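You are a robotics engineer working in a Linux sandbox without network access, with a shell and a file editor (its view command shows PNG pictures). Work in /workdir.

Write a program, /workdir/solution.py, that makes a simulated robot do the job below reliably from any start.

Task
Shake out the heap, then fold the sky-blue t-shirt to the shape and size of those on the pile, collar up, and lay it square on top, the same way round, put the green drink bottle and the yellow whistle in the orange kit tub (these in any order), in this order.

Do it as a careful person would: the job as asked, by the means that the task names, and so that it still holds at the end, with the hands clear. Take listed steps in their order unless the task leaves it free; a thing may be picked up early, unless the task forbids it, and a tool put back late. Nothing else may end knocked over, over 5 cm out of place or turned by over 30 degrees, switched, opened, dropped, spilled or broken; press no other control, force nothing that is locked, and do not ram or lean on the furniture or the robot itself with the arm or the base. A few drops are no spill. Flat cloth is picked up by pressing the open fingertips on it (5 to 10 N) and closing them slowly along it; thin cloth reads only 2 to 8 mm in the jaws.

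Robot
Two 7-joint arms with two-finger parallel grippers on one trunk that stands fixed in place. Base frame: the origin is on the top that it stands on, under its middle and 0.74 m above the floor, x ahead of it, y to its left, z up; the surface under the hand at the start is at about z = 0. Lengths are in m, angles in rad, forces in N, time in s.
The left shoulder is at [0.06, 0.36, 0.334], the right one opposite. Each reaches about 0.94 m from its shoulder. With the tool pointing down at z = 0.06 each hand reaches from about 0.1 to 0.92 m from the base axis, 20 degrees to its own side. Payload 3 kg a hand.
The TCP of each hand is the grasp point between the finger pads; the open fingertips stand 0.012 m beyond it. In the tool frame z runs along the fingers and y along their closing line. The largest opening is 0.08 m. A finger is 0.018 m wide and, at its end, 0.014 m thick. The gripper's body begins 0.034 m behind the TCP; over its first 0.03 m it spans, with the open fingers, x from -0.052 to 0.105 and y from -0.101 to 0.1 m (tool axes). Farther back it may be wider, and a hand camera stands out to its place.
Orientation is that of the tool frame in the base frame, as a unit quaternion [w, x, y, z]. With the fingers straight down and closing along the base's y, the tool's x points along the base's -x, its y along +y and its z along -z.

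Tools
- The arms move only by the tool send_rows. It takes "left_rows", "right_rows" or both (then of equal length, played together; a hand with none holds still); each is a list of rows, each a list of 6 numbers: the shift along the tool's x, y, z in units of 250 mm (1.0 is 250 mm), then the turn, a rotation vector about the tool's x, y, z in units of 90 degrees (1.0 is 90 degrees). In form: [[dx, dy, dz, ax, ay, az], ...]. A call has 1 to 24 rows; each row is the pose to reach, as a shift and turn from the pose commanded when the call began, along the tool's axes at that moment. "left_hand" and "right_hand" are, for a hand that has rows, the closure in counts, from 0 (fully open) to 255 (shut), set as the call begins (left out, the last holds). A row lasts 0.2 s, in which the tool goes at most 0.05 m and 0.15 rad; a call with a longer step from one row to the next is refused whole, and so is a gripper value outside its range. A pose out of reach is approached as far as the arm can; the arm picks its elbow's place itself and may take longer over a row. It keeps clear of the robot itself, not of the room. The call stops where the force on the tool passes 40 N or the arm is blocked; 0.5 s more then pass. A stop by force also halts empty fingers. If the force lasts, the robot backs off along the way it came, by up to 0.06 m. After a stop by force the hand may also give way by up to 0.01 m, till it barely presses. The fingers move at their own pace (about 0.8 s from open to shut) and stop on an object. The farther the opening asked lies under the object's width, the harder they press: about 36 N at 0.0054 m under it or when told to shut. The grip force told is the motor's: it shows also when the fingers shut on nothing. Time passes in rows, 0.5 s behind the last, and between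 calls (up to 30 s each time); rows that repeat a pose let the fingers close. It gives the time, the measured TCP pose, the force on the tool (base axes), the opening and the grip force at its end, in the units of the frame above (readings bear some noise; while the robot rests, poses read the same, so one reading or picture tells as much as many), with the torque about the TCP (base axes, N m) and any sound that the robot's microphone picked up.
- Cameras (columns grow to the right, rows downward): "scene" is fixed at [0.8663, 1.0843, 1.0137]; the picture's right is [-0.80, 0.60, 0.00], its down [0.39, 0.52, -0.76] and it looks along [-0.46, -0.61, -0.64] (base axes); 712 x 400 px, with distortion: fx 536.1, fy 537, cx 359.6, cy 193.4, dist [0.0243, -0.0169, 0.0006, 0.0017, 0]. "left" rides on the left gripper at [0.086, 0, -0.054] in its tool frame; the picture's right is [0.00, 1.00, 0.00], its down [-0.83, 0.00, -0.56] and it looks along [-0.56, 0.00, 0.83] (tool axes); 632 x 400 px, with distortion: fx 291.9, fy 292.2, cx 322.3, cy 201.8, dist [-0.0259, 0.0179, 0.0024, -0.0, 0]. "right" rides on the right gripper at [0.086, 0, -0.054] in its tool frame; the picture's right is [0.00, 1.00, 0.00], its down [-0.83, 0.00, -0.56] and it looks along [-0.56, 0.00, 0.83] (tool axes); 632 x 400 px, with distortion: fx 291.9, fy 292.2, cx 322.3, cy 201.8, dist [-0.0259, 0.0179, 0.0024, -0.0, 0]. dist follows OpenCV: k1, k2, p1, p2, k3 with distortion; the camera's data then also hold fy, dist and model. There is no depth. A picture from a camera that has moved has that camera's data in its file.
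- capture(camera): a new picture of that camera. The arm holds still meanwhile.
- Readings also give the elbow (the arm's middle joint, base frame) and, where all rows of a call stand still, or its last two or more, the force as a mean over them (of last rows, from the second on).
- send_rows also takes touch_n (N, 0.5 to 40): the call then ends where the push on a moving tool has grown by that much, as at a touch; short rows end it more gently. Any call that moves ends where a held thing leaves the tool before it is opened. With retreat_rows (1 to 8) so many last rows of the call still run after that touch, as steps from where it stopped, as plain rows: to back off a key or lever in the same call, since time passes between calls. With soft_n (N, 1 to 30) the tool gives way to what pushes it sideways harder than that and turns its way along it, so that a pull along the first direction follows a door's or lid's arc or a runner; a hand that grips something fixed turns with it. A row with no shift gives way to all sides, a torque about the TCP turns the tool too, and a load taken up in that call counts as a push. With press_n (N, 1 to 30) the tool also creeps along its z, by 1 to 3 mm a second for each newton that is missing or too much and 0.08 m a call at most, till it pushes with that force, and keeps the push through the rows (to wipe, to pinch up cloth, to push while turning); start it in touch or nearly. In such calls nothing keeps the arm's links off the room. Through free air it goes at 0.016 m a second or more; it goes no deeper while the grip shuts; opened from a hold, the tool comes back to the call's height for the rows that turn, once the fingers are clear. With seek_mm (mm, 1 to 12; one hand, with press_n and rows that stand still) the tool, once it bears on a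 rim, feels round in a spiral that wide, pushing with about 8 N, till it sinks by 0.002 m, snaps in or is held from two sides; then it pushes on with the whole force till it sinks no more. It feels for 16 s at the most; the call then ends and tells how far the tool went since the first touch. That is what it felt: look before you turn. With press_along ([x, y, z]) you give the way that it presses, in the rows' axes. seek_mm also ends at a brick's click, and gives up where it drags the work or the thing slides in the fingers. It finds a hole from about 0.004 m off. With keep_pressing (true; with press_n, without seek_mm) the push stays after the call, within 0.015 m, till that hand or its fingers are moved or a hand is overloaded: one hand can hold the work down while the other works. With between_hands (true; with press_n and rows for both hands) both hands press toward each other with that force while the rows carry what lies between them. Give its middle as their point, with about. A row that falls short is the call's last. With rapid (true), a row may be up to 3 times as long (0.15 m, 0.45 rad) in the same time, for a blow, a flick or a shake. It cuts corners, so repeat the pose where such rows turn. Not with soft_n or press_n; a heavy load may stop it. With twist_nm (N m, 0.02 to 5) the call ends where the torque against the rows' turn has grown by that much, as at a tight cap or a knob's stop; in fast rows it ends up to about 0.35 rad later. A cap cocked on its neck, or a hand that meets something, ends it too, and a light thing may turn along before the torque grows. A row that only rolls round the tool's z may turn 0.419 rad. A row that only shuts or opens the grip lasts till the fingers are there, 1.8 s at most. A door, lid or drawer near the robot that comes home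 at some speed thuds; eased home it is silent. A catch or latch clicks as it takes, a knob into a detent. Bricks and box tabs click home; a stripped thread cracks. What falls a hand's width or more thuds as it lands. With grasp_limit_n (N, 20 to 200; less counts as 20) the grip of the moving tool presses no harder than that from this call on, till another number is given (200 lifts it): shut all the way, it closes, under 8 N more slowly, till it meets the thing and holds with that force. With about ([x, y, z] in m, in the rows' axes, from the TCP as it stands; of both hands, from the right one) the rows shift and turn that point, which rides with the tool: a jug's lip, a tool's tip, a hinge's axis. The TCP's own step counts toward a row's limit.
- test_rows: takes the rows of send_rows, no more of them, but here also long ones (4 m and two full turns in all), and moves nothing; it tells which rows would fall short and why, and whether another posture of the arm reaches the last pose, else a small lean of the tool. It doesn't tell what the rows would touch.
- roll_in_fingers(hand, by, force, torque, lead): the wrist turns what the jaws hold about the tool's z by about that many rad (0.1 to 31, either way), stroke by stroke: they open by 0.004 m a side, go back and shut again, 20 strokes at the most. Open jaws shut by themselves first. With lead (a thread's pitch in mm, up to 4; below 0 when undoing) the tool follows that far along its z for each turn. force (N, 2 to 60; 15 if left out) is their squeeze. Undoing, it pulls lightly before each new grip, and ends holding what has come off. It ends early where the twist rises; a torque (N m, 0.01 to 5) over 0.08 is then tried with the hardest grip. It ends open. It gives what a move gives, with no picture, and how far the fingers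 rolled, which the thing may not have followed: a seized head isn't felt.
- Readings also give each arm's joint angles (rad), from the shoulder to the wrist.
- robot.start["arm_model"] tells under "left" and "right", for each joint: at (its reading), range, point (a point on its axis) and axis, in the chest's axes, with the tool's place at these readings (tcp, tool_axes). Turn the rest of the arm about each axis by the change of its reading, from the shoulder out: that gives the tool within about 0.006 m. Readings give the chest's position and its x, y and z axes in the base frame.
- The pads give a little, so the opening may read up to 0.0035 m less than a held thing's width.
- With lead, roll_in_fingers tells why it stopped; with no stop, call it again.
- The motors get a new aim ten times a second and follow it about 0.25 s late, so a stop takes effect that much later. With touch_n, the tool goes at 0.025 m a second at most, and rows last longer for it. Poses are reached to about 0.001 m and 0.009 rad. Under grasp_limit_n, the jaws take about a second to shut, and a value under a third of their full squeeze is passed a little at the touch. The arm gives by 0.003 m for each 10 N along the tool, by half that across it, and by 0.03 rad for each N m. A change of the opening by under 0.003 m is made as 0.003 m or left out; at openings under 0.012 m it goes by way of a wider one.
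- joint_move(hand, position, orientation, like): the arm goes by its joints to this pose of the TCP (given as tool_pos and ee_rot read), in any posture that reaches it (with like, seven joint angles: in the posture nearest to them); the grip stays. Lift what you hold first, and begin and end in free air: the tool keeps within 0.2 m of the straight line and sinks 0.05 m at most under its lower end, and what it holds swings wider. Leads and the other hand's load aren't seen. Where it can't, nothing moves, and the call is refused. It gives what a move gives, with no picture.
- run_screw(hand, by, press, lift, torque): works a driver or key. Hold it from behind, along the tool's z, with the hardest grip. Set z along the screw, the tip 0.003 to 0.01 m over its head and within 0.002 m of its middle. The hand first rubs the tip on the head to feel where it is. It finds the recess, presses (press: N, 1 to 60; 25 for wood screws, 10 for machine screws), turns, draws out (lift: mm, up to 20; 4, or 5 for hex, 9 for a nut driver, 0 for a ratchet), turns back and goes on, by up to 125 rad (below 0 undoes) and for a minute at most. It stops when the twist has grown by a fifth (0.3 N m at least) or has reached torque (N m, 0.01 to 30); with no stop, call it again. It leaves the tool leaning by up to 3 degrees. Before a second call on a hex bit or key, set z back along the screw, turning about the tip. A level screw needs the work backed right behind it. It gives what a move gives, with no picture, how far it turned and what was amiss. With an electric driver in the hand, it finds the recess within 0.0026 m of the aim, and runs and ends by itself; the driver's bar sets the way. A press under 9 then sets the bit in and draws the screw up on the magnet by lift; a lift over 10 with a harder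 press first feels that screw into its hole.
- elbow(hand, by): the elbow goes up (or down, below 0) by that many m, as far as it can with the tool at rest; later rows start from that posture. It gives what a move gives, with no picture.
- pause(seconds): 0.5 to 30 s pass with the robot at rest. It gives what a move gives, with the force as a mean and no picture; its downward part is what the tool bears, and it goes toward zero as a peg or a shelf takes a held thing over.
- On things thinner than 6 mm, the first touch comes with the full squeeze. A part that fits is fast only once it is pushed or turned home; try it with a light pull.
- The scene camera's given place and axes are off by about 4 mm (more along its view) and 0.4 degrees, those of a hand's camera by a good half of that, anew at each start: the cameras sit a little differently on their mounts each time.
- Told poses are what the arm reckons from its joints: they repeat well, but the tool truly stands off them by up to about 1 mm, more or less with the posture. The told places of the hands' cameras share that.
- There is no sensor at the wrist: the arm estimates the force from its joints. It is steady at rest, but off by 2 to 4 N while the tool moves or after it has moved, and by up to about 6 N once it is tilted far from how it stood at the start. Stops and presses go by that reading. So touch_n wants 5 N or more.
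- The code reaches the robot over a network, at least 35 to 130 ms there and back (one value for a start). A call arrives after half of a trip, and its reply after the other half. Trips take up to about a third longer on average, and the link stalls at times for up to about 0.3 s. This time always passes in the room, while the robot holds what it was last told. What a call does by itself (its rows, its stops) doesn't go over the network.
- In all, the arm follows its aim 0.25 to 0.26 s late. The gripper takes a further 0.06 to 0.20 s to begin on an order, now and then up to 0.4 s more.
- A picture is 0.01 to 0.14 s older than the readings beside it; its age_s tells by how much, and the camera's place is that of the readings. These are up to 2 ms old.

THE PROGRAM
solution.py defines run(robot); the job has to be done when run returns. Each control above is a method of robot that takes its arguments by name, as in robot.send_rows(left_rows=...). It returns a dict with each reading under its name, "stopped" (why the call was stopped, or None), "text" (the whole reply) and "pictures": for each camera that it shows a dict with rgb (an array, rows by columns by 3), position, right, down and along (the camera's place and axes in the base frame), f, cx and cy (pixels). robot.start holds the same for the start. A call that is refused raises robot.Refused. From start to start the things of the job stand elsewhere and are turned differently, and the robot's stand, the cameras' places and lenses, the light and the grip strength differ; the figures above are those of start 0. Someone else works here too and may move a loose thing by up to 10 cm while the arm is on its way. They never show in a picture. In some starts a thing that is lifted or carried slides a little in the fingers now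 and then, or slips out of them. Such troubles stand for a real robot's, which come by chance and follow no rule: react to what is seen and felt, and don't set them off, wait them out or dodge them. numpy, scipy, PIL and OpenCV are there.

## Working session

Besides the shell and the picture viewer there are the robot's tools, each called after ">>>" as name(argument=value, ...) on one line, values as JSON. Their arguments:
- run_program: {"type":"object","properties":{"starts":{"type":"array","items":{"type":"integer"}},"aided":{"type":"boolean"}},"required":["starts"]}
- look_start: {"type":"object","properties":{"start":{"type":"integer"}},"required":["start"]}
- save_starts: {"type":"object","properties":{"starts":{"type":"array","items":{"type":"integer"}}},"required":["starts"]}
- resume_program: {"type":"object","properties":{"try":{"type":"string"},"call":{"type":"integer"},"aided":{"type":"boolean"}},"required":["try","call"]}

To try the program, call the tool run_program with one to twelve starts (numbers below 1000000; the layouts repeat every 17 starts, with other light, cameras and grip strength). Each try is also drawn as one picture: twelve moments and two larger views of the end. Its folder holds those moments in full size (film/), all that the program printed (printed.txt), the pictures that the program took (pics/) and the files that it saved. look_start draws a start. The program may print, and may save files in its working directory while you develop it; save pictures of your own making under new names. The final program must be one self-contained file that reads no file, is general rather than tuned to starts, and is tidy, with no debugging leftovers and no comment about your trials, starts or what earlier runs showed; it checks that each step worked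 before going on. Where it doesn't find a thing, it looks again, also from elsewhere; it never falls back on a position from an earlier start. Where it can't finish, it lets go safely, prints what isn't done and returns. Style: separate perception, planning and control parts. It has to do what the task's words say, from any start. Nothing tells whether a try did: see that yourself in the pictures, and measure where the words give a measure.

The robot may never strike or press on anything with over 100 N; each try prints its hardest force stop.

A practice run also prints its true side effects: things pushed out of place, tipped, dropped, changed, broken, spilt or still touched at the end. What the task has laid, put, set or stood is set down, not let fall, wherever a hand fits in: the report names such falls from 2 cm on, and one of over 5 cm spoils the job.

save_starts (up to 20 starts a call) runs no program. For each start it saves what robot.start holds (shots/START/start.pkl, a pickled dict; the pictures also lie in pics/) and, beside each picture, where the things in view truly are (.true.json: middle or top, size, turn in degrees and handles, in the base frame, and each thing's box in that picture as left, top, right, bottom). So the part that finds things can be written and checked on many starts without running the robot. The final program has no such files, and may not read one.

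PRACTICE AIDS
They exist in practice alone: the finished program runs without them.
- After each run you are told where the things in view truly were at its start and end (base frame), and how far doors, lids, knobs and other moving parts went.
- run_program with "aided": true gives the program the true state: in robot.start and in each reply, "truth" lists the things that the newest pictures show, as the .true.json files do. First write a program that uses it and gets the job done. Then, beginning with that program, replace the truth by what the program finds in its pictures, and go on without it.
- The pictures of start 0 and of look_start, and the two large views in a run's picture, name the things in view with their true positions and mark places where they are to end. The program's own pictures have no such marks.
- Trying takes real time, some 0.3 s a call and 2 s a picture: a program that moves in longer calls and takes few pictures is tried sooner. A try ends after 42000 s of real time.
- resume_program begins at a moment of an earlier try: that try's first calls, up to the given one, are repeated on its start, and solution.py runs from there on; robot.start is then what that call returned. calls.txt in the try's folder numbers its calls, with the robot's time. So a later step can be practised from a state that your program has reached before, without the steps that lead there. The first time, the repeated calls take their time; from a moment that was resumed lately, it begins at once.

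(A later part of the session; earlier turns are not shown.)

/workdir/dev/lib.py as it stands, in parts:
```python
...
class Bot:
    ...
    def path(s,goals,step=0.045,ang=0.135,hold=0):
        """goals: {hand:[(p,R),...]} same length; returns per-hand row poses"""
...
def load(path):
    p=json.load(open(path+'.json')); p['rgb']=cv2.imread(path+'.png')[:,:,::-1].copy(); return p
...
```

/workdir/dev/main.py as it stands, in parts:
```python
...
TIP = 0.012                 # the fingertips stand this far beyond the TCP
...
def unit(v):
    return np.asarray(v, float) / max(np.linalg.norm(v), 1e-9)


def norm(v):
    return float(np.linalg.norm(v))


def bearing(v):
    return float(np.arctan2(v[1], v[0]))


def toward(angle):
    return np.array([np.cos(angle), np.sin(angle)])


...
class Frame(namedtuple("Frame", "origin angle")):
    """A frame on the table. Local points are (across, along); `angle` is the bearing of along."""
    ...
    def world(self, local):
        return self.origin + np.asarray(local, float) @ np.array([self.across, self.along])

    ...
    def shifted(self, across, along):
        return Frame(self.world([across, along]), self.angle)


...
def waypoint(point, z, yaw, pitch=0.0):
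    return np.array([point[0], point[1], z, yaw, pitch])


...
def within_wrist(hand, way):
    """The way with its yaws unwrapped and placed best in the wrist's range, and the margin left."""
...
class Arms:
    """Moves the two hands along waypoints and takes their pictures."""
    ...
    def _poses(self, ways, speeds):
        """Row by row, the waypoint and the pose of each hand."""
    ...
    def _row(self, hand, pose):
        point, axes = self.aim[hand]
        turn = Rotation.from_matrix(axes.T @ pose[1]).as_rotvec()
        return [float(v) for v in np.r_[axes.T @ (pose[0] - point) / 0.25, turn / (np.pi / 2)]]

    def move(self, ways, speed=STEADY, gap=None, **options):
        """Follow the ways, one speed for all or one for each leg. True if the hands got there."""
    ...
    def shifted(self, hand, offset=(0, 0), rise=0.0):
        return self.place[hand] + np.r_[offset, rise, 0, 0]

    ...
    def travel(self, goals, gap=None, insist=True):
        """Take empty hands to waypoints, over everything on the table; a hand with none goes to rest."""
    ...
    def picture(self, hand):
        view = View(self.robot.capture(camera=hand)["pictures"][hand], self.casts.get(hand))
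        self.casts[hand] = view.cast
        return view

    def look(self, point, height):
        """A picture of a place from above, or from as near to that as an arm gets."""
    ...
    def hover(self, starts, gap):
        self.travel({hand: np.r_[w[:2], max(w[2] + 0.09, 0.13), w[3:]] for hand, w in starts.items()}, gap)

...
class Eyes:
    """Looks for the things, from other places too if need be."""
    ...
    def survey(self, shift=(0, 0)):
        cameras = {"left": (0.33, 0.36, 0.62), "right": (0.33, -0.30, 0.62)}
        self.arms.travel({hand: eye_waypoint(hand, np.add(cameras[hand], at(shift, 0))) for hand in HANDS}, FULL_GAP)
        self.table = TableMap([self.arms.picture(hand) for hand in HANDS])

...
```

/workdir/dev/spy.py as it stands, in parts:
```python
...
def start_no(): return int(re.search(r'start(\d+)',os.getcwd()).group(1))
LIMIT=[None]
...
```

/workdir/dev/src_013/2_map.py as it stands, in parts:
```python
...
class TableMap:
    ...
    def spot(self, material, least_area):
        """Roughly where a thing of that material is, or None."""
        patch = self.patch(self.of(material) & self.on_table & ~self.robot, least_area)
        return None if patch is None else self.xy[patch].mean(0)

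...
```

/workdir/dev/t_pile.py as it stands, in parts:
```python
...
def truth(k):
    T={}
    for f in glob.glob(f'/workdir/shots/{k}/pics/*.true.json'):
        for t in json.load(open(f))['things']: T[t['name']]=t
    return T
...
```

View /workdir/viz/a.png

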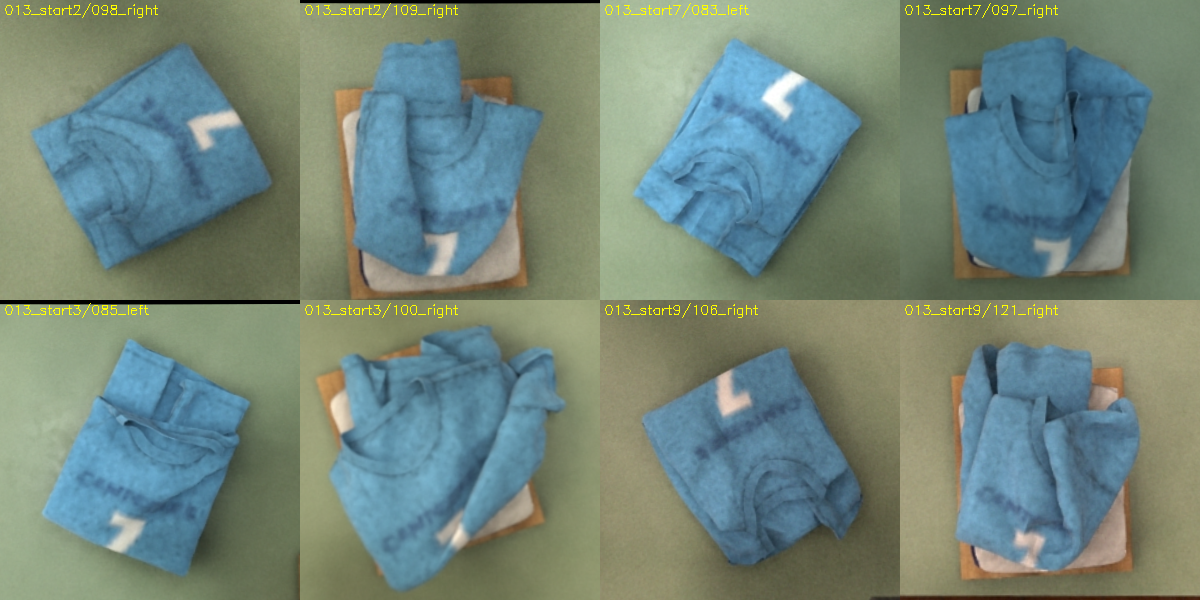

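```bash
cd /workdir; python3 - <<'EOF'
import pickle,glob
h=pickle.load(open('runs/013_start0/truth.pkl','rb'))
for k,v in h[-1][1].items(): print(k,{a:b for a,b in v.items() if a not in('name','box')})
print()
for d in sorted(glob.glob('runs/013_start*')):
    h=pickle.load(open(d+'/truth.pkl','rb'))
    s={}
    for n,t in h:
        for k,v in t.items():
            if 'board' in k or 'folded' in k: s.setdefault(k,[]).append(tuple(v['centre']))
    print(d[-7:],{k[:14]:(v[0],v[-1]) for k,v in s.items() if v[0]!=v[-1]})
EOF
ls runs/013_start0 runs/013_start0/film | head -40
```

```text
sky-blue t-shirt {'centre': [0.526, 0.041, 0.004], 'corners': [[0.575, -0.182, 0.002], [0.767, 0.08, 0.011], [0.541, 0.301, 0.003], [0.278, 0.094, 0.01]], 'top_z': 0.022, 'own_corners': [[0.531, 0.3, 0.002], [0.753, 0.107, 0.0], [0.561, -0.114, 0.001], [0.284, 0.087, 0.001]], 'lies_open': 0.9, 'neck': [0.402, -0.112, 0.002]}
green drink bottle {'centre': [0.16, -0.124, 0.039], 'size': [0.054, 0.054, 0.14], 'yaw': 156.0, 'tilt': 90, 'foot_top_z': [0.003, 0.075]}
tub {'top': [0.165, -0.115, 0.012], 'size': [0.154, 0.114], 'yaw': -90.0}
yellow whistle {'centre': [0.191, -0.163, 0.022], 'size': [0.024, 0.048, 0.019], 'yaw': -34.0, 'tilt': 0, 'foot_top_z': [0.012, 0.031]}
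folded white t-shirt {'centre': [0.106, 0.566, 0.039], 'size': [0.189, 0.229, 0.021], 'yaw': -89.0, 'tilt': 0, 'foot_top_z': [0.029, 0.05]}
folded blue t-shirt {'centre': [0.104, 0.57, 0.018], 'size': [0.189, 0.229, 0.021], 'yaw': -91.0, 'tilt': 0, 'foot_top_z': [0.006, 0.03]}
shirt board {'centre': [0.103, 0.569, 0.004], 'size': [0.21, 0.25, 0.008], 'yaw': -90.0, 'tilt': 0, 'foot_top_z': [0.0, 0.008]}
football kit board {'centre': [0.21, -0.113, 0.004], 'size': [0.17, 0.21, 0.008], 'yaw': -90.0, 'tilt': 0, 'foot_top_z': [0.0, 0.008]}
orange kit tub {'centre': [0.165, -0.115, 0.033], 'size': [0.16, 0.12, 0.05], 'yaw': -90.0, 'tilt': 0, 'foot_top_z': [0.008, 0.058]}
grill bar board {'centre': [0.58, 0.23, -0.342], 'size': [0.25, 0.31, 0.025], 'yaw': -90.0, 'tilt': 0, 'foot_top_z': [-0.355, -0.33]}

_start0 {'football kit b': ((0.18, -0.11, 0.004), (0.21, -0.113, 0.004))}
_start1 {}
start10 {'football kit b': ((0.486, 0.256, 0.004), (0.486, 0.255, 0.004))}
start11 {}
start15 {}
_start2 {'football kit b': ((0.537, 0.251, 0.004), (0.516, 0.233, 0.004))}
_start3 {}
_start4 {'folded white t': ((0.588, -0.439, 0.039), (0.581, -0.435, 0.039)), 'folded blue t-': ((0.588, -0.446, 0.018), (0.582, -0.441, 0.018))}
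_start5 {}
_start6 {}
_start7 {'folded white t': ((0.485, -0.327, 0.039), (0.485, -0.319, 0.039)), 'folded blue t-': ((0.486, -0.331, 0.018), (0.488, -0.325, 0.018))}
_start9 {}
runs/013_start0:
calls.pkl
calls.txt
film
film.png
log.txt
pics
printed.txt
solution.py
truth.pkl

runs/013_start0/film:
00_0s.png
01_18s.png
02_41s.png
03_58s.png
04_83s.png
05_105s.png
06_141s.png
07_172s.png
08_222s.png
09_265s.png
10_332s.png
11_382s.png
```

```bash
cd /workdir; cat > solution.py <<'EOF'
import sys; sys.path.insert(0,'/workdir/dev')
from spy import *
import main as M
from main import *
def state(robot,eyes,arms,tag):
    t=robot.truth['shirt board']; arms.look(np.array(t['centre'][:2]),0.45)
    print('STATE',tag,[(robot.truth[n]['centre'][:2],robot.truth[n]['yaw']) for n in robot.truth if n=='shirt board' or n.startswith('folded')])
    t=robot.truth['shirt board']
    return Frame(np.array(t['centre'][:2]),np.radians(t['yaw'])-np.pi/2)
def push_way(hand,board,step,pitch,side=0.0,clear=0.0025):
    d=unit(board.world(step)-board.origin); half=np.abs(unit(step))@[0.105,0.125]
    edge=board.origin-d*(half+0.012)+side*toward(bearing(d)+np.pi/2)
    yaw=bearing(d)+np.pi*(pitch<0)
    way=np.array([waypoint(edge+s*d,0,yaw,pitch) for s in (-0.02,norm(step))])
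    way[:,2]=clear+0.012*np.cos(pitch)+0.009*abs(np.sin(pitch))
    return within_wrist(hand,way)
def push(arms,hand,board,step,pitch,**k):
    way,m=push_way(hand,board,step,pitch,**k); print('wrist margin',m)
    arms.hover({hand:way[0]},0.08)
    arms.move({hand:[way[0]+[0,0,0.015,0,0],way[0]]},[0.15,0.04])
    arms.picture(hand)
    arms.move({hand:[way[1]]},0.05)
    arms.move({hand:[way[1]+np.r_[0.01*unit(way[0,:2]-way[1,:2]),0.005,0,0],way[1]+np.r_[0.02*unit(way[0,:2]-way[1,:2]),0.09,0,0]]})
@logged
def run(robot):
    LIMIT[0]=900
    arms=M.Arms(robot); eyes=M.Eyes(arms); eyes.survey(); k=start_no()
    print('table',eyes.table.low,eyes.table.high)
    b=state(robot,eyes,arms,'begin'); hand='left' if b.origin[1]>0 else 'right'
    if k in (0,15):
        att=M.attitude
        def plain(hand,w): return Rotation.from_euler("ZY",[w[3],-w[4]]).as_matrix()@np.diag([-1.,1,-1])
        for pitch in (0.3,-0.5):
          for side in (0,0.035):
            way,m=push_way(hand,b,np.array([0,-0.3]),pitch,side)
            M.attitude=att; arms.travel({hand:way[0]+[0,0.1,0.15,0,0]},0.08,insist=False); M.attitude=plain
            rows,_=arms._poses({hand:np.array([way[0]+[0,0,0.1,0,0],way[0],way[1]])},[0.3,0.5,0.1])
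            r=robot.test_rows(left_rows=[arms._row(hand,x[hand][1]) for x in rows[:24]])
            print('TEST',pitch,side,round(m,2),len(rows),r['text'][:700])
        M.attitude=att
        return
    if k in (2,6,12):
        pitch={2:-0.5,6:-0.35,12:-0.6}[k]
        push(arms,hand,b,np.array([-0.1,0]),pitch); b=state(robot,eyes,arms,'out')
        push(arms,hand,b,np.array([0.1,0]),pitch); b=state(robot,eyes,arms,'back')
    if k in (8,):
        push(arms,hand,b,np.array([-0.1,0]),0.3); b=state(robot,eyes,arms,'out')
        push(arms,hand,b,np.array([0.1,0]),0.3,side=0.03); b=state(robot,eyes,arms,'back')
    if k in (13,14):
        w=within_wrist(hand,[waypoint(b.origin,0.05+TIP+0.004,b.angle)])[0][0]
        arms.hover({hand:w},0.08); arms.move({hand:[w]},0.1)
        arms.move({hand:[w-[0,0,0.004+{13:0.003,14:0.006}[k],0,0]]},0.01)
        arms.move({hand:[arms.shifted(hand,-0.06*b.along)]},0.04)
        arms.move({hand:[arms.shifted(hand,rise=0.05)]}); b=state(robot,eyes,arms,'top drag')
    if k in (16,3):
        pitch=-0.5; d=-b.across
        w=within_wrist(hand,[waypoint(b.origin-d*(0.105-0.006+0.012*0.48-0.009*0.88),0.008+0.012*0.88+0.009*0.48+0.004,bearing(d)+np.pi,pitch)])[0][0]
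        w[:2]-=d*0.004
        arms.hover({hand:w},0.08); arms.move({hand:[w]},0.1); arms.picture(hand)
        arms.move({hand:[w-[0,0,0.004+{16:0.003,3:0.006}[k],0,0]]},0.01)
        arms.move({hand:[arms.shifted(hand,-0.06*b.along)]},0.04)
        arms.move({hand:[arms.shifted(hand,rise=0.05)]}); b=state(robot,eyes,arms,'rim drag')
EOF
```

```text
(no output)
```

>>> run_program(starts=[0,15,2,6,12,8,13,14,16,3], aided=true)

```text
start 0: the program ran to its end; ended at 14 s after 13 calls; force stops 0; side effects: none; picture: runs/014_start0/film.png
truly, at the start (base frame, m): sky-blue t-shirt middle [0.371, 0.65, 0.032], its own corners (two of the hem, then the upper outer ends) [[0.368, 0.571, 0.001], [0.367, 0.643, 0.001], [0.474, 0.69, 0.001], [0.289, 0.602, 0.001]], the middle of its top edge [0.401, 0.731, 0.005], 21% lying open; green drink bottle middle [0.243, 0.091, 0.07], turned 150.0 degrees; tub top [0.137, -0.11, 0.012], turned -90.0 degrees; yellow whistle middle [0.251, -0.194, 0.018], turned -34.0 degrees; folded white t-shirt middle [0.106, 0.566, 0.039], turned -89.0 degrees; folded blue t-shirt middle [0.104, 0.57, 0.018], turned -91.0 degrees; shirt board middle [0.103, 0.569, 0.004], turned -90.0 degrees
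truly, at the end (base frame, m): sky-blue t-shirt middle [0.371, 0.65, 0.032], its own corners (two of the hem, then the upper outer ends) [[0.368, 0.571, 0.001], [0.367, 0.643, 0.001], [0.474, 0.69, 0.001], [0.289, 0.602, 0.001]], the middle of its top edge [0.401, 0.731, 0.005], 21% lying open; green drink bottle middle [0.243, 0.091, 0.07], turned 150.0 degrees; tub top [0.137, -0.11, 0.012], turned -90.0 degrees; yellow whistle middle [0.251, -0.194, 0.018], turned -34.0 degrees; folded white t-shirt middle [0.106, 0.566, 0.039], turned -89.0 degrees; folded blue t-shirt middle [0.104, 0.57, 0.018], turned -91.0 degrees; shirt board middle [0.103, 0.569, 0.004], turned -90.0 degrees
ok

start 15: the program ran to its end; ended at 3 s after 3 calls; force stops 0; side effects: none; picture: runs/014_start15/film.png
truly, at the start (base frame, m): sky-blue t-shirt middle [0.308, 0.635, 0.032], its own corners (two of the hem, then the upper outer ends) [[0.312, 0.556, 0.001], [0.304, 0.628, 0.001], [0.407, 0.684, 0.001], [0.231, 0.58, 0.001]], the middle of its top edge [0.331, 0.719, 0.005], 21% lying open; green drink bottle middle [0.205, -0.109, 0.078], turned -85.0 degrees; tub top [0.092, -0.168, 0.012], turned -85.0 degrees; yellow whistle middle [0.217, -0.243, 0.018], turned -50.0 degrees
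truly, at the end (base frame, m): sky-blue t-shirt middle [0.308, 0.635, 0.032], its own corners (two of the hem, then the upper outer ends) [[0.312, 0.556, 0.001], [0.304, 0.628, 0.001], [0.407, 0.684, 0.001], [0.231, 0.58, 0.001]], the middle of its top edge [0.331, 0.719, 0.005], 21% lying open; green drink bottle middle [0.205, -0.109, 0.078], turned -85.0 degrees; tub top [0.092, -0.168, 0.012], turned -85.0 degrees; yellow whistle middle [0.217, -0.243, 0.018], turned -50.0 degrees
 b.origin[1]>0 else 'right'
  File "solution.py", line 6, in state
    t=robot.truth['shirt board']; arms.look(np.array(t['centre'][:2]),0.45)
      ~~~~~~~~~~~^^^^^^^^^^^^^^^
KeyError: 'shirt board'

start 2: the program ran to its end; ended at 2 s after 3 calls; force stops 0; side effects: none; picture: runs/014_start2/film.png
truly, at the start (base frame, m): sky-blue t-shirt middle [0.513, -0.086, 0.032], its own corners (two of the hem, then the upper outer ends) [[0.434, -0.09, 0.001], [0.506, -0.081, 0.001], [0.562, -0.184, 0.001], [0.458, -0.009, 0.001]], the middle of its top edge [0.597, -0.108, 0.005], 20% lying open; green drink bottle middle [0.466, 0.195, 0.078], turned 94.0 degrees; tub top [0.579, 0.254, 0.012], turned 94.0 degrees; yellow whistle middle [0.428, 0.3, 0.019], turned 99.0 degrees; orange kit tub middle [0.579, 0.254, 0.033], turned 94.0 degrees; football kit board middle [0.537, 0.251, 0.004], turned 94.0 degrees
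truly, at the end (base frame, m): sky-blue t-shirt middle [0.513, -0.086, 0.032], its own corners (two of the hem, then the upper outer ends) [[0.434, -0.09, 0.001], [0.506, -0.081, 0.001], [0.562, -0.184, 0.001], [0.458, -0.009, 0.001]], the middle of its top edge [0.597, -0.108, 0.005], 20% lying open; green drink bottle middle [0.466, 0.195, 0.078], turned 94.0 degrees; tub top [0.579, 0.254, 0.012], turned 94.0 degrees; yellow whistle middle [0.428, 0.3, 0.019], turned 99.0 degrees
 b.origin[1]>0 else 'right'
  File "solution.py", line 6, in state
    t=robot.truth['shirt board']; arms.look(np.array(t['centre'][:2]),0.45)
      ~~~~~~~~~~~^^^^^^^^^^^^^^^
KeyError: 'shirt board'

start 6: the program ran to its end; ended at 2 s after 3 calls; force stops 0; side effects: none; picture: runs/014_start6/film.png
truly, at the start (base frame, m): sky-blue t-shirt middle [0.513, -0.036, 0.032], its own corners (two of the hem, then the upper outer ends) [[0.434, -0.04, 0.001], [0.506, -0.031, 0.001], [0.562, -0.134, 0.001], [0.458, 0.041, 0.001]], the middle of its top edge [0.597, -0.058, 0.005], 20% lying open; green drink bottle middle [0.457, 0.23, 0.078], turned 70.0 degrees; tub top [0.577, 0.31, 0.012], turned 90.0 degrees; yellow whistle middle [0.454, 0.343, 0.018], turned -1.0 degrees; orange kit tub middle [0.577, 0.31, 0.033], turned 90.0 degrees; football kit board middle [0.534, 0.31, 0.004], turned 90.0 degrees
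truly, at the end (base frame, m): sky-blue t-shirt middle [0.513, -0.036, 0.032], its own corners (two of the hem, then the upper outer ends) [[0.434, -0.04, 0.001], [0.506, -0.031, 0.001], [0.562, -0.134, 0.001], [0.458, 0.041, 0.001]], the middle of its top edge [0.597, -0.058, 0.005], 20% lying open; green drink bottle middle [0.457, 0.23, 0.078], turned 70.0 degrees; tub top [0.577, 0.31, 0.012], turned 90.0 degrees; yellow whistle middle [0.454, 0.343, 0.018], turned -1.0 degrees
 b.origin[1]>0 else 'right'
  File "solution.py", line 6, in state
    t=robot.truth['shirt board']; arms.look(np.array(t['centre'][:2]),0.45)
      ~~~~~~~~~~~^^^^^^^^^^^^^^^
KeyError: 'shirt board'

start 12: the program ran to its end; ended at 2 s after 3 calls; force stops 0; side effects: none; picture: runs/014_start12/film.png
truly, at the start (base frame, m): sky-blue t-shirt middle [0.513, -0.086, 0.032], its own corners (two of the hem, then the upper outer ends) [[0.434, -0.09, 0.001], [0.506, -0.081, 0.001], [0.562, -0.184, 0.001], [0.458, -0.009, 0.001]], the middle of its top edge [0.597, -0.108, 0.005], 20% lying open; green drink bottle middle [0.497, 0.11, 0.07], turned -9.0 degrees; tub top [0.563, 0.26, 0.012], turned 90.0 degrees; yellow whistle middle [0.413, 0.352, 0.015], turned -60.0 degrees; orange kit tub middle [0.563, 0.26, 0.033], turned 90.0 degrees; football kit board middle [0.52, 0.26, 0.004], turned 90.0 degrees
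truly, at the end (base frame, m): sky-blue t-shirt middle [0.513, -0.086, 0.032], its own corners (two of the hem, then the upper outer ends) [[0.434, -0.09, 0.001], [0.506, -0.081, 0.001], [0.562, -0.184, 0.001], [0.458, -0.009, 0.001]], the middle of its top edge [0.597, -0.108, 0.005], 20% lying open; green drink bottle middle [0.497, 0.11, 0.07], turned -9.0 degrees; tub top [0.563, 0.26, 0.012], turned 90.0 degrees; yellow whistle middle [0.413, 0.352, 0.015], turned -60.0 degrees
 b.origin[1]>0 else 'right'
  File "solution.py", line 6, in state
    t=robot.truth['shirt board']; arms.look(np.array(t['centre'][:2]),0.45)
      ~~~~~~~~~~~^^^^^^^^^^^^^^^
KeyError: 'shirt board'

start 8: the program ran to its end; ended at 2 s after 3 calls; force stops 0; side effects: none; picture: runs/014_start8/film.png
truly, at the start (base frame, m): sky-blue t-shirt middle [0.513, -0.036, 0.032], its own corners (two of the hem, then the upper outer ends) [[0.434, -0.04, 0.001], [0.506, -0.031, 0.001], [0.562, -0.134, 0.001], [0.458, 0.041, 0.001]], the middle of its top edge [0.597, -0.058, 0.005], 20% lying open; green drink bottle middle [0.459, 0.25, 0.078], turned 92.0 degrees; tub top [0.576, 0.303, 0.012], turned 92.0 degrees; yellow whistle middle [0.463, 0.358, 0.018], turned -178.0 degrees; orange kit tub middle [0.576, 0.303, 0.033], turned 92.0 degrees; football kit board middle [0.533, 0.302, 0.004], turned 92.0 degrees
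truly, at the end (base frame, m): sky-blue t-shirt middle [0.513, -0.036, 0.032], its own corners (two of the hem, then the upper outer ends) [[0.434, -0.04, 0.001], [0.506, -0.031, 0.001], [0.562, -0.134, 0.001], [0.458, 0.041, 0.001]], the middle of its top edge [0.597, -0.058, 0.005], 20% lying open; green drink bottle middle [0.459, 0.25, 0.078], turned 92.0 degrees; tub top [0.576, 0.303, 0.012], turned 92.0 degrees; yellow whistle middle [0.463, 0.358, 0.018], turned -178.0 degrees
 b.origin[1]>0 else 'right'
  File "solution.py", line 6, in state
    t=robot.truth['shirt board']; arms.look(np.array(t['centre'][:2]),0.45)
      ~~~~~~~~~~~^^^^^^^^^^^^^^^
KeyError: 'shirt board'

start 13: the program ran to its end; ended at 13 s after 12 calls; force stops 0; side effects: none; picture: runs/014_start13/film.png
truly, at the start (base frame, m): sky-blue t-shirt middle [0.513, -0.036, 0.032], its own corners (two of the hem, then the upper outer ends) [[0.434, -0.04, 0.001], [0.506, -0.031, 0.001], [0.562, -0.134, 0.001], [0.458, 0.041, 0.001]], the middle of its top edge [0.597, -0.058, 0.005], 20% lying open; green drink bottle middle [0.445, 0.26, 0.078], turned 90.0 degrees; tub top [0.563, 0.31, 0.012], turned 90.0 degrees; yellow whistle middle [0.462, 0.336, 0.018], turned -141.0 degrees; orange kit tub middle [0.563, 0.31, 0.033], turned 90.0 degrees; football kit board middle [0.52, 0.31, 0.004], turned 90.0 degrees; folded white t-shirt middle [0.566, -0.378, 0.039], turned 104.0 degrees; folded blue t-shirt middle [0.567, -0.387, 0.018], turned 101.0 degrees; shirt board middle [0.569, -0.38, 0.004], turned 103.0 degrees
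truly, at the end (base frame, m): sky-blue t-shirt middle [0.513, -0.036, 0.032], its own corners (two of the hem, then the upper outer ends) [[0.434, -0.04, 0.001], [0.506, -0.031, 0.001], [0.562, -0.134, 0.001], [0.458, 0.041, 0.001]], the middle of its top edge [0.597, -0.058, 0.005], 20% lying open; green drink bottle middle [0.445, 0.26, 0.078], turned 90.0 degrees; tub top [0.563, 0.31, 0.012], turned 90.0 degrees; yellow whistle middle [0.462, 0.336, 0.018], turned -141.0 degrees; folded white t-shirt middle [0.517, -0.389, 0.039], turned 105.0 degrees; folded blue t-shirt middle [0.518, -0.398, 0.018], turned 103.0 degrees; shirt board middle [0.569, -0.38, 0.004], turned 103.0 degrees
ok

start 14: the program ran to its end; ended at 2 s after 3 calls; force stops 0; side effects: none; picture: runs/014_start14/film.png
truly, at the start (base frame, m): sky-blue t-shirt middle [0.513, 0.064, 0.032], its own corners (two of the hem, then the upper outer ends) [[0.434, 0.06, 0.001], [0.506, 0.069, 0.001], [0.562, -0.034, 0.001], [0.458, 0.141, 0.001]], the middle of its top edge [0.597, 0.042, 0.005], 20% lying open; green drink bottle middle [0.457, 0.246, 0.07], turned -156.0 degrees; tub top [0.572, 0.409, 0.012], turned 93.0 degrees; yellow whistle middle [0.396, 0.474, 0.012], turned 140.0 degrees; football kit board middle [0.529, 0.407, 0.004], turned 93.0 degrees; orange kit tub middle [0.572, 0.409, 0.033], turned 93.0 degrees
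truly, at the end (base frame, m): sky-blue t-shirt middle [0.513, 0.064, 0.032], its own corners (two of the hem, then the upper outer ends) [[0.434, 0.06, 0.001], [0.506, 0.069, 0.001], [0.562, -0.034, 0.001], [0.458, 0.141, 0.001]], the middle of its top edge [0.597, 0.042, 0.005], 20% lying open; green drink bottle middle [0.457, 0.246, 0.07], turned -156.0 degrees; tub top [0.572, 0.409, 0.012], turned 93.0 degrees; yellow whistle middle [0.396, 0.474, 0.012], turned 140.0 degrees
 b.origin[1]>0 else 'right'
  File "solution.py", line 6, in state
    t=robot.truth['shirt board']; arms.look(np.array(t['centre'][:2]),0.45)
      ~~~~~~~~~~~^^^^^^^^^^^^^^^
KeyError: 'shirt board'

start 16: the program ran to its end; ended at 2 s after 3 calls; force stops 0; side effects: none; picture: runs/014_start16/film.png
truly, at the start (base frame, m): sky-blue t-shirt middle [0.507, -0.054, 0.032], its own corners (two of the hem, then the upper outer ends) [[0.586, -0.05, 0.001], [0.514, -0.059, 0.001], [0.458, 0.044, 0.001], [0.562, -0.131, 0.001]], the middle of its top edge [0.423, -0.032, 0.005], 21% lying open; green drink bottle middle [0.461, 0.264, 0.078], turned 90.0 degrees; tub top [0.579, 0.314, 0.012], turned 90.0 degrees; yellow whistle middle [0.481, 0.358, 0.018], turned -77.0 degrees; orange kit tub middle [0.579, 0.314, 0.033], turned 90.0 degrees; football kit board middle [0.536, 0.314, 0.004], turned 90.0 degrees
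truly, at the end (base frame, m): sky-blue t-shirt middle [0.507, -0.054, 0.032], its own corners (two of the hem, then the upper outer ends) [[0.586, -0.05, 0.001], [0.514, -0.059, 0.001], [0.458, 0.044, 0.001], [0.562, -0.131, 0.001]], the middle of its top edge [0.423, -0.032, 0.005], 21% lying open; green drink bottle middle [0.461, 0.264, 0.078], turned 90.0 degrees; tub top [0.579, 0.314, 0.012], turned 90.0 degrees; yellow whistle middle [0.481, 0.358, 0.018], turned -77.0 degrees
 b.origin[1]>0 else 'right'
  File "solution.py", line 6, in state
    t=robot.truth['shirt board']; arms.look(np.array(t['centre'][:2]),0.45)
      ~~~~~~~~~~~^^^^^^^^^^^^^^^
KeyError: 'shirt board'

start 3: the program ran to its end; ended at 2 s after 3 calls; force stops 0; side effects: none; picture: runs/014_start3/film.png
truly, at the start (base frame, m): sky-blue t-shirt middle [0.507, -0.054, 0.032], its own corners (two of the hem, then the upper outer ends) [[0.586, -0.05, 0.001], [0.514, -0.059, 0.001], [0.458, 0.044, 0.001], [0.562, -0.131, 0.001]], the middle of its top edge [0.423, -0.032, 0.005], 21% lying open; green drink bottle middle [0.449, 0.261, 0.078], turned 91.0 degrees; tub top [0.565, 0.314, 0.012], turned 91.0 degrees; yellow whistle middle [0.44, 0.371, 0.018], turned -141.0 degrees; orange kit tub middle [0.565, 0.314, 0.033], turned 91.0 degrees; football kit board middle [0.522, 0.313, 0.004], turned 91.0 degrees
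truly, at the end (base frame, m): sky-blue t-shirt middle [0.507, -0.054, 0.032], its own corners (two of the hem, then the upper outer ends) [[0.586, -0.05, 0.001], [0.514, -0.059, 0.001], [0.458, 0.044, 0.001], [0.562, -0.131, 0.001]], the middle of its top edge [0.423, -0.032, 0.005], 21% lying open; green drink bottle middle [0.449, 0.261, 0.078], turned 91.0 degrees; tub top [0.565, 0.314, 0.012], turned 91.0 degrees; yellow whistle middle [0.44, 0.371, 0.018], turned -141.0 degrees
 b.origin[1]>0 else 'right'
  File "solution.py", line 6, in state
    t=robot.truth['shirt board']; arms.look(np.array(t['centre'][:2]),0.45)
      ~~~~~~~~~~~^^^^^^^^^^^^^^^
KeyError: 'shirt board'
```

```bash
cd /workdir; grep -E "TEST|table" runs/014_start0/log.txt | cut -c1-700; grep -h "^table" runs/014_start*/log.txt; tail -12 runs/014_start13/log.txt | cut -c1-200
```

```text
table [ 0.    -0.535] [0.745 0.81 ]
TEST 0.3 0 1.51 19 left hand would fall short: row 2, 3, 4, 5, 6, 7, 8, 9, 10, 11, 12, 13, 14, 15, 16, 17, 18, 19 (row 2: the arm would meet the robot's body; short by 0.019 m and 0.0 rad; another posture of the arm reaches the last pose)
TEST 0.3 0.035 1.57 19 every row is in reach
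TEST -0.5 0 -0.43 19 every row is in reach
TEST -0.5 0.035 -0.35 19 every row is in reach
table [ 0.    -0.535] [0.745 0.81 ]
table [ 0.   -0.66] [0.745 0.675]
table [ 0.    -0.605] [0.74 0.73]
table [ 0.   -0.51] [0.745 0.825]
table [ 0.    -0.575] [0.695 0.76 ]
table [ 0.    -0.605] [0.745 0.73 ]
table [ 0.    -0.665] [0.75 0.68]
table [ 0.    -0.615] [0.745 0.73 ]
table [ 0.    -0.605] [0.75  0.725]
table [ 0.  -0.6] [0.745 0.72 ]
table [ 0.    -0.605] [0.74 0.73]
[4] state/look/travel t=3.6 real=16 L=[0.36 0.43 0.5 ] F=[0 1 0] g=0.0801 q=-0.1 -0.8 -0.1 R=[ 0.597 -0.38   0.366] F=[0 1 2] g=0.0801 q=0.2 0.2 -0.2
[5] capture right state/look/picture
STATE begin [([0.566, -0.378], 104.0), ([0.567, -0.387], 101.0), ([0.569, -0.38], 103.0)]
[6] hover/travel t=5.1 real=23 R=[ 0.569 -0.38   0.156] F=[0 0 2] g=0.0801 q=0.2 0.2 -0.2
[7] _run_code/<module> t=6.7 real=30 R=[ 0.569 -0.38   0.066] F=[0 0 0] g=0.0801 q=0.2 0.4 -0.2
[8] _run_code/<module> t=8.1 real=36 R=[ 0.569 -0.38   0.059] F=[-1  0  2] g=0.0799 q=0.2 0.4 -0.2
[9] _run_code/<module> t=10.3 real=53 R=[ 0.51  -0.393  0.059] F=[2 2 2] g=0.0801 q=0.1 0.3 -0.2
[10] _run_code/<module> t=11.3 real=59 R=[ 0.51  -0.394  0.109] F=[0 0 1] g=0.0801 q=0.2 0.2 -0.2
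[11] state/look/travel t=12.9 real=64 R=[ 0.597 -0.38   0.367] F=[2 0 0] g=0.0801 q=0.2 0.2 -0.2
[12] capture right state/look/picture
STATE top drag [([0.517, -0.389], 105.0), ([0.518, -0.398], 103.0), ([0.569, -0.38], 103.0)]
```

```bash
cd /workdir; python3 - <<'EOF'
s=open('solution.py').read()
s=s.replace("""    t=robot.truth['shirt board']; arms.look(np.array(t['centre'][:2]),0.45)
""","""    t=robot.truth.get('shirt board'); arms.look(eyes.table.spot('white',0.008) if t is None else np.array(t['centre'][:2]),0.45)
""")
a=s.index("        att=M.attitude"); b=s.index("    if k in (2,6,12)")
s=s[:a]+"""        att=M.attitude
        def plain(hand,w): return Rotation.from_euler("ZY",[w[3],-w[4]]).as_matrix()@np.diag([-1.,1,-1])
        for pitch,side in ((0.3,0.02),(0.3,0.035),(0.2,0.02),(-0.5,0),(-0.5,0.02)):
            way,m=push_way(hand,b,np.array([0,-0.3]),pitch,side)
            M.attitude=att; arms.travel({hand:way[0]+[0,0.1,0.15,0,0]},0.08,insist=False); M.attitude=plain
            rows,_=arms._poses({hand:np.array([way[0]+[0,0,0.1,0,0],way[0],way[1]])},[0.3,0.5,0.1])
            r=robot.test_rows(left_rows=[arms._row(hand,x[hand][1]) for x in rows[:24]])
            print('TEST',pitch,side,round(m,2),len(rows),r['text'][:700])
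        push(arms,hand,b,np.array([0,-0.2]),*({0:(0.3,),15:(-0.5,)}[k]),side={0:0.035,15:0.02}[k]); M.attitude=att
        b=state(robot,eyes,arms,'out')
        return
"""+s[b:]
s=s.replace("if k in (13,14)","if k in (13,)")
open('solution.py','w').write(s)
EOF
```

```text
(no output)
```

>>> run_program(starts=[0,15,2,6,12,8,3], aided=true)

```text
start 0: the program ran to its end; ended at 38 s after 24 calls; force stops 0; side effects: kt pile board was pushed out of place; picture: runs/015_start0/film.png
truly, at the start (base frame, m): sky-blue t-shirt middle [0.371, 0.65, 0.032], its own corners (two of the hem, then the upper outer ends) [[0.368, 0.571, 0.001], [0.367, 0.643, 0.001], [0.474, 0.69, 0.001], [0.289, 0.602, 0.001]], the middle of its top edge [0.401, 0.731, 0.005], 21% lying open; green drink bottle middle [0.243, 0.091, 0.07], turned 150.0 degrees; tub top [0.137, -0.11, 0.012], turned -90.0 degrees; yellow whistle middle [0.251, -0.194, 0.018], turned -34.0 degrees; folded white t-shirt middle [0.106, 0.566, 0.039], turned -89.0 degrees; folded blue t-shirt middle [0.104, 0.57, 0.018], turned -91.0 degrees; shirt board middle [0.103, 0.569, 0.004], turned -90.0 degrees
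truly, at the end (base frame, m): sky-blue t-shirt middle [0.468, 0.659, 0.032], its own corners (two of the hem, then the upper outer ends) [[0.484, 0.575, 0.002], [0.464, 0.647, 0.001], [0.538, 0.73, 0.001], [0.43, 0.604, 0.003]], the middle of its top edge [0.459, 0.752, 0.006], 18% lying open; green drink bottle middle [0.243, 0.091, 0.07], turned 150.0 degrees; tub top [0.137, -0.11, 0.012], turned -90.0 degrees; yellow whistle middle [0.251, -0.194, 0.018], turned -34.0 degrees; folded white t-shirt middle [0.305, 0.563, 0.039], turned -88.0 degrees; folded blue t-shirt middle [0.304, 0.567, 0.018], turned -91.0 degrees; shirt board middle [0.302, 0.566, 0.004], turned -89.0 degrees
ok

start 15: the program ran to its end; ended at 30 s after 22 calls; force stops 0; side effects: kt pile board was pushed out of place; picture: runs/015_start15/film.png
truly, at the start (base frame, m): sky-blue t-shirt middle [0.308, 0.635, 0.032], its own corners (two of the hem, then the upper outer ends) [[0.312, 0.556, 0.001], [0.304, 0.628, 0.001], [0.407, 0.684, 0.001], [0.231, 0.58, 0.001]], the middle of its top edge [0.331, 0.719, 0.005], 21% lying open; green drink bottle middle [0.205, -0.109, 0.078], turned -85.0 degrees; tub top [0.092, -0.168, 0.012], turned -85.0 degrees; yellow whistle middle [0.217, -0.243, 0.018], turned -50.0 degrees
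truly, at the end (base frame, m): sky-blue t-shirt middle [0.416, 0.645, 0.032], its own corners (two of the hem, then the upper outer ends) [[0.435, 0.562, 0.002], [0.41, 0.633, 0.001], [0.485, 0.722, 0.001], [0.374, 0.584, 0.003]], the middle of its top edge [0.404, 0.74, 0.006], 18% lying open; green drink bottle middle [0.205, -0.109, 0.078], turned -85.0 degrees; tub top [0.092, -0.168, 0.012], turned -85.0 degrees; yellow whistle middle [0.217, -0.243, 0.018], turned -50.0 degrees; folded white t-shirt middle [0.248, 0.579, 0.039], turned -88.0 degrees; folded blue t-shirt middle [0.247, 0.583, 0.018], turned -90.0 degrees; shirt board middle [0.245, 0.582, 0.004], turned -89.0 degrees
ok

start 2: the program ran to its end; ended at 24 s after 19 calls; force stops 0; side effects: none; picture: runs/015_start2/film.png
truly, at the start (base frame, m): sky-blue t-shirt middle [0.513, -0.086, 0.032], its own corners (two of the hem, then the upper outer ends) [[0.434, -0.09, 0.001], [0.506, -0.081, 0.001], [0.562, -0.184, 0.001], [0.458, -0.009, 0.001]], the middle of its top edge [0.597, -0.108, 0.005], 20% lying open; green drink bottle middle [0.466, 0.195, 0.078], turned 94.0 degrees; tub top [0.579, 0.254, 0.012], turned 94.0 degrees; yellow whistle middle [0.428, 0.3, 0.019], turned 99.0 degrees; orange kit tub middle [0.579, 0.254, 0.033], turned 94.0 degrees; football kit board middle [0.537, 0.251, 0.004], turned 94.0 degrees
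truly, at the end (base frame, m): sky-blue t-shirt middle [0.513, -0.086, 0.032], its own corners (two of the hem, then the upper outer ends) [[0.434, -0.09, 0.001], [0.506, -0.081, 0.001], [0.562, -0.184, 0.001], [0.458, -0.009, 0.001]], the middle of its top edge [0.597, -0.108, 0.005], 20% lying open; green drink bottle middle [0.466, 0.195, 0.078], turned 94.0 degrees; tub top [0.579, 0.254, 0.012], turned 94.0 degrees; yellow whistle middle [0.428, 0.3, 0.019], turned 99.0 degrees; folded white t-shirt middle [0.465, -0.478, 0.039], turned 95.0 degrees; folded blue t-shirt middle [0.464, -0.484, 0.018], turned 93.0 degrees; shirt board middle [0.468, -0.48, 0.004], turned 94.0 degrees
ok

start 6: the program ran to its end; ended at 26 s after 19 calls; force stops 0; side effects: none; picture: runs/015_start6/film.png
truly, at the start (base frame, m): sky-blue t-shirt middle [0.513, -0.036, 0.032], its own corners (two of the hem, then the upper outer ends) [[0.434, -0.04, 0.001], [0.506, -0.031, 0.001], [0.562, -0.134, 0.001], [0.458, 0.041, 0.001]], the middle of its top edge [0.597, -0.058, 0.005], 20% lying open; green drink bottle middle [0.457, 0.23, 0.078], turned 70.0 degrees; tub top [0.577, 0.31, 0.012], turned 90.0 degrees; yellow whistle middle [0.454, 0.343, 0.018], turned -1.0 degrees; orange kit tub middle [0.577, 0.31, 0.033], turned 90.0 degrees; football kit board middle [0.534, 0.31, 0.004], turned 90.0 degrees
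truly, at the end (base frame, m): sky-blue t-shirt middle [0.513, -0.036, 0.032], its own corners (two of the hem, then the upper outer ends) [[0.434, -0.04, 0.001], [0.506, -0.031, 0.001], [0.562, -0.134, 0.001], [0.458, 0.041, 0.001]], the middle of its top edge [0.597, -0.058, 0.005], 20% lying open; green drink bottle middle [0.457, 0.23, 0.078], turned 70.0 degrees; tub top [0.577, 0.31, 0.012], turned 90.0 degrees; yellow whistle middle [0.454, 0.343, 0.018], turned -1.0 degrees; folded white t-shirt middle [0.548, -0.458, 0.039], turned 98.0 degrees; folded blue t-shirt middle [0.548, -0.466, 0.018], turned 95.0 degrees; shirt board middle [0.551, -0.461, 0.004], turned 97.0 degrees
ok

start 12: the program ran to its end; ended at 28 s after 19 calls; force stops 0; side effects: none; picture: runs/015_start12/film.png
truly, at the start (base frame, m): sky-blue t-shirt middle [0.513, -0.086, 0.032], its own corners (two of the hem, then the upper outer ends) [[0.434, -0.09, 0.001], [0.506, -0.081, 0.001], [0.562, -0.184, 0.001], [0.458, -0.009, 0.001]], the middle of its top edge [0.597, -0.108, 0.005], 20% lying open; green drink bottle middle [0.497, 0.11, 0.07], turned -9.0 degrees; tub top [0.563, 0.26, 0.012], turned 90.0 degrees; yellow whistle middle [0.413, 0.352, 0.015], turned -60.0 degrees; orange kit tub middle [0.563, 0.26, 0.033], turned 90.0 degrees; football kit board middle [0.52, 0.26, 0.004], turned 90.0 degrees
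truly, at the end (base frame, m): sky-blue t-shirt middle [0.513, -0.086, 0.032], its own corners (two of the hem, then the upper outer ends) [[0.434, -0.09, 0.001], [0.506, -0.081, 0.001], [0.562, -0.184, 0.001], [0.458, -0.009, 0.001]], the middle of its top edge [0.597, -0.108, 0.005], 20% lying open; green drink bottle middle [0.497, 0.11, 0.07], turned -9.0 degrees; tub top [0.563, 0.26, 0.012], turned 90.0 degrees; yellow whistle middle [0.413, 0.352, 0.015], turned -60.0 degrees; folded white t-shirt middle [0.559, -0.483, 0.039], turned 117.0 degrees; folded blue t-shirt middle [0.562, -0.482, 0.018], turned 114.0 degrees; shirt board middle [0.563, -0.484, 0.004], turned 115.0 degrees
ok

start 8: the program ran to its end; ended at 32 s after 21 calls; force stops 0; side effects: none; picture: runs/015_start8/film.png
truly, at the start (base frame, m): sky-blue t-shirt middle [0.513, -0.036, 0.032], its own corners (two of the hem, then the upper outer ends) [[0.434, -0.04, 0.001], [0.506, -0.031, 0.001], [0.562, -0.134, 0.001], [0.458, 0.041, 0.001]], the middle of its top edge [0.597, -0.058, 0.005], 20% lying open; green drink bottle middle [0.459, 0.25, 0.078], turned 92.0 degrees; tub top [0.576, 0.303, 0.012], turned 92.0 degrees; yellow whistle middle [0.463, 0.358, 0.018], turned -178.0 degrees; orange kit tub middle [0.576, 0.303, 0.033], turned 92.0 degrees; football kit board middle [0.533, 0.302, 0.004], turned 92.0 degrees
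truly, at the end (base frame, m): sky-blue t-shirt middle [0.513, -0.036, 0.032], its own corners (two of the hem, then the upper outer ends) [[0.434, -0.04, 0.001], [0.506, -0.031, 0.001], [0.562, -0.134, 0.001], [0.458, 0.041, 0.001]], the middle of its top edge [0.597, -0.058, 0.005], 20% lying open; green drink bottle middle [0.459, 0.25, 0.078], turned 92.0 degrees; tub top [0.576, 0.303, 0.012], turned 92.0 degrees; yellow whistle middle [0.463, 0.358, 0.018], turned -178.0 degrees; folded white t-shirt middle [0.445, -0.432, 0.039], turned 89.0 degrees; folded blue t-shirt middle [0.447, -0.434, 0.018], turned 86.0 degrees; shirt board middle [0.448, -0.435, 0.004], turned 88.0 degrees
ok

start 3: the program ran to its end; ended at 14 s after 13 calls; force stops 2, the hardest at 68 N; side effects: none; picture: runs/015_start3/film.png
truly, at the start (base frame, m): sky-blue t-shirt middle [0.507, -0.054, 0.032], its own corners (two of the hem, then the upper outer ends) [[0.586, -0.05, 0.001], [0.514, -0.059, 0.001], [0.458, 0.044, 0.001], [0.562, -0.131, 0.001]], the middle of its top edge [0.423, -0.032, 0.005], 21% lying open; green drink bottle middle [0.449, 0.261, 0.078], turned 91.0 degrees; tub top [0.565, 0.314, 0.012], turned 91.0 degrees; yellow whistle middle [0.44, 0.371, 0.018], turned -141.0 degrees; orange kit tub middle [0.565, 0.314, 0.033], turned 91.0 degrees; football kit board middle [0.522, 0.313, 0.004], turned 91.0 degrees
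truly, at the end (base frame, m): sky-blue t-shirt middle [0.507, -0.054, 0.032], its own corners (two of the hem, then the upper outer ends) [[0.586, -0.05, 0.001], [0.514, -0.059, 0.001], [0.458, 0.044, 0.001], [0.562, -0.131, 0.001]], the middle of its top edge [0.423, -0.032, 0.005], 21% lying open; green drink bottle middle [0.449, 0.261, 0.078], turned 91.0 degrees; tub top [0.565, 0.314, 0.012], turned 91.0 degrees; yellow whistle middle [0.44, 0.371, 0.018], turned -141.0 degrees; folded white t-shirt middle [0.546, -0.373, 0.039], turned 107.0 degrees; folded blue t-shirt middle [0.548, -0.378, 0.018], turned 105.0 degrees; shirt board middle [0.551, -0.376, 0.004], turned 108.0 degrees
ok
```

```bash
cd /workdir; for k in 0 15; do echo == $k; grep -E "TEST|STATE|push|wrist|STOP|short" runs/015_start$k/log.txt | cut -c1-190; done; for k in 2 6 12 8; do echo == $k; grep -E "STATE|wrist|STOP|short" runs/015_start$k/log.txt | cut -c1-150;  grep -E "push t=" runs/015_start$k/log.txt | sed -n '2p;5p' | cut -c1-120; done
```

```text
== 0
STATE begin [([0.106, 0.566], -89.0), ([0.104, 0.57], -91.0), ([0.103, 0.569], -90.0)]
TEST 0.3 0.02 1.55 19 every row is in reach
TEST 0.3 0.035 1.57 19 every row is in reach
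TEST 0.2 0.02 1.55 19 every row is in reach
TEST -0.5 0 -0.43 19 every row is in reach
TEST -0.5 0.02 -0.38 19 every row is in reach
wrist margin 1.5721278817482647
[16] push/hover/travel t=18.5 real=69 L=[-0.054  0.604  0.13 ] F=[-2  0  2] g=0.0799 q=-1.1 -0.8 -1.4
[17] <module>/push t=21.7 real=79 L=[-0.054  0.605  0.016] F=[-2 -1  0] g=0.0799 q=-1.3 0.3 -0.6
[18] capture left <module>/push/picture
[19] <module>/push t=26.8 real=180 L=[0.166 0.604 0.017] F=[-7 -2  4] g=0.0799 q=-0.9 0.3 -0.2
[20] <module>/push t=29.7 real=217 L=[0.145 0.605 0.107] F=[-1  1  1] g=0.0799 q=-2.8 0.7 1.6
      ['left hand out of reach, approached as far as the arm can: row 1 (row 1: joint 1, 6, 7 at its end (1 is at the shoulder); short by 0.055 m and 0.227 rad)']
STATE out [([0.305, 0.563], -88.0), ([0.304, 0.567], -91.0), ([0.302, 0.566], -89.0)]
== 15
STATE begin [([0.056, 0.576], -88.0), ([0.055, 0.58], -90.0), ([0.053, 0.579], -89.0)]
TEST 0.3 0.02 1.42 19 every row is in reach
TEST 0.3 0.035 1.45 19 every row is in reach
TEST 0.2 0.02 1.42 19 every row is in reach
TEST -0.5 0 -0.28 19 every row is in reach
TEST -0.5 0.02 -0.24 19 every row is in reach
wrist margin 0.10402449362429023
[16] push/hover/travel t=16.4 real=60 L=[-0.104  0.597  0.131] F=[0 0 0] g=0.0799 q=-1.2 -0.4 -1.3
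[17] <module>/push t=18.2 real=66 L=[-0.105  0.597  0.018] F=[-1  0  1] g=0.0799 q=-0.2 -0.5 -2.3
[18] capture left <module>/push/picture
[19] <module>/push t=24.4 real=172 L=[0.115 0.6   0.019] F=[-3  2  6] g=0.0799 q=0.5 -0.5 -2.1
[20] <module>/push t=26.3 real=198 L=[0.099 0.601 0.079] F=[0 2 0] g=0.0799 q=0.3 0.5 -1.8
      ['left hand out of reach, approached as far as the arm can: row 3 (row 3: joint 4 at its end (1 is at the shoulder); short by 0.028 m and 0.0 rad)']
STATE out [([0.248, 0.579], -88.0), ([0.247, 0.583], -90.0), ([0.245, 0.582], -89.0)]
== 2
STATE begin [([0.463, -0.477], 96.0), ([0.463, -0.484], 93.0), ([0.466, -0.48], 94.0)]
wrist margin 0.7434835209930215
STATE out [([0.458, -0.383], 95.0), ([0.457, -0.39], 93.0), ([0.461, -0.386], 94.0)]
wrist margin 1.9167803213629093
STATE back [([0.465, -0.478], 95.0), ([0.464, -0.484], 93.0), ([0.468, -0.48], 94.0)]
[9] <module>/push t=10.7 real=47 R=[ 0.467 -0.497  0.018] F=[0 0 6] g=0.0801 q=-0.1 0.5 -0.3
[16] <module>/push t=20.9 real=88 R=[ 0.461 -0.368  0.018] F=[0 5 4] g=0.0801 q=0.4 0.4 -0.3
== 6
STATE begin [([0.546, -0.46], 98.0), ([0.549, -0.463], 97.0), ([0.546, -0.468], 96.0)]
wrist margin 0.7107998991789213
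STATE out [([0.535, -0.364], 98.0), ([0.538, -0.367], 97.0), ([0.535, -0.372], 95.0)]
wrist margin 1.9077729730903785
STATE back [([0.548, -0.458], 98.0), ([0.551, -0.461], 97.0), ([0.548, -0.466], 95.0)]
[9] <module>/push t=11.1 real=52 R=[ 0.551 -0.481  0.018] F=[-1 -3  4] g=0.08 q=0.1 0.6 -0.4
[16] <module>/push t=22.9 real=102 R=[ 0.536 -0.35   0.018] F=[-1  2  4] g=0.08 q=0.4 0.5 -0.3
== 12
STATE begin [([0.559, -0.484], 116.0), ([0.562, -0.484], 113.0), ([0.563, -0.486], 115.0)]
wrist margin 1.0559174000648532
STATE out [([0.518, -0.398], 116.0), ([0.521, -0.398], 114.0), ([0.522, -0.4], 115.0)]
wrist margin 1.518852000231822
STATE back [([0.559, -0.483], 117.0), ([0.562, -0.482], 114.0), ([0.563, -0.484], 115.0)]
[9] <module>/push t=11.2 real=48 R=[ 0.57  -0.502  0.018] F=[ 1 -4  4] g=0.0801 q=-0.0 0.8 -0.4
[16] <module>/push t=22.2 real=93 R=[ 0.515 -0.384  0.018] F=[-1  3  2] g=0.0801 q=0.3 0.5 -0.3
== 8
STATE begin [([0.446, -0.434], 89.0), ([0.447, -0.436], 86.0), ([0.449, -0.437], 88.0)]
wrist margin 1.5360940296338388
STATE out [([0.448, -0.336], 89.0), ([0.45, -0.337], 87.0), ([0.451, -0.338], 88.0)]
wrist margin -0.040779407387095734
STATE back [([0.445, -0.432], 89.0), ([0.447, -0.434], 86.0), ([0.448, -0.435], 88.0)]
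[9] <module>/push t=10.7 real=48 R=[ 0.449 -0.455  0.018] F=[-1 -3  3] g=0.0801 q=0.4 0.5 -0.6
[16] <module>/push t=23.8 real=144 R=[ 0.482 -0.322  0.017] F=[3 4 3] g=0.0801 q=-2.0 -0.7 2.4
```

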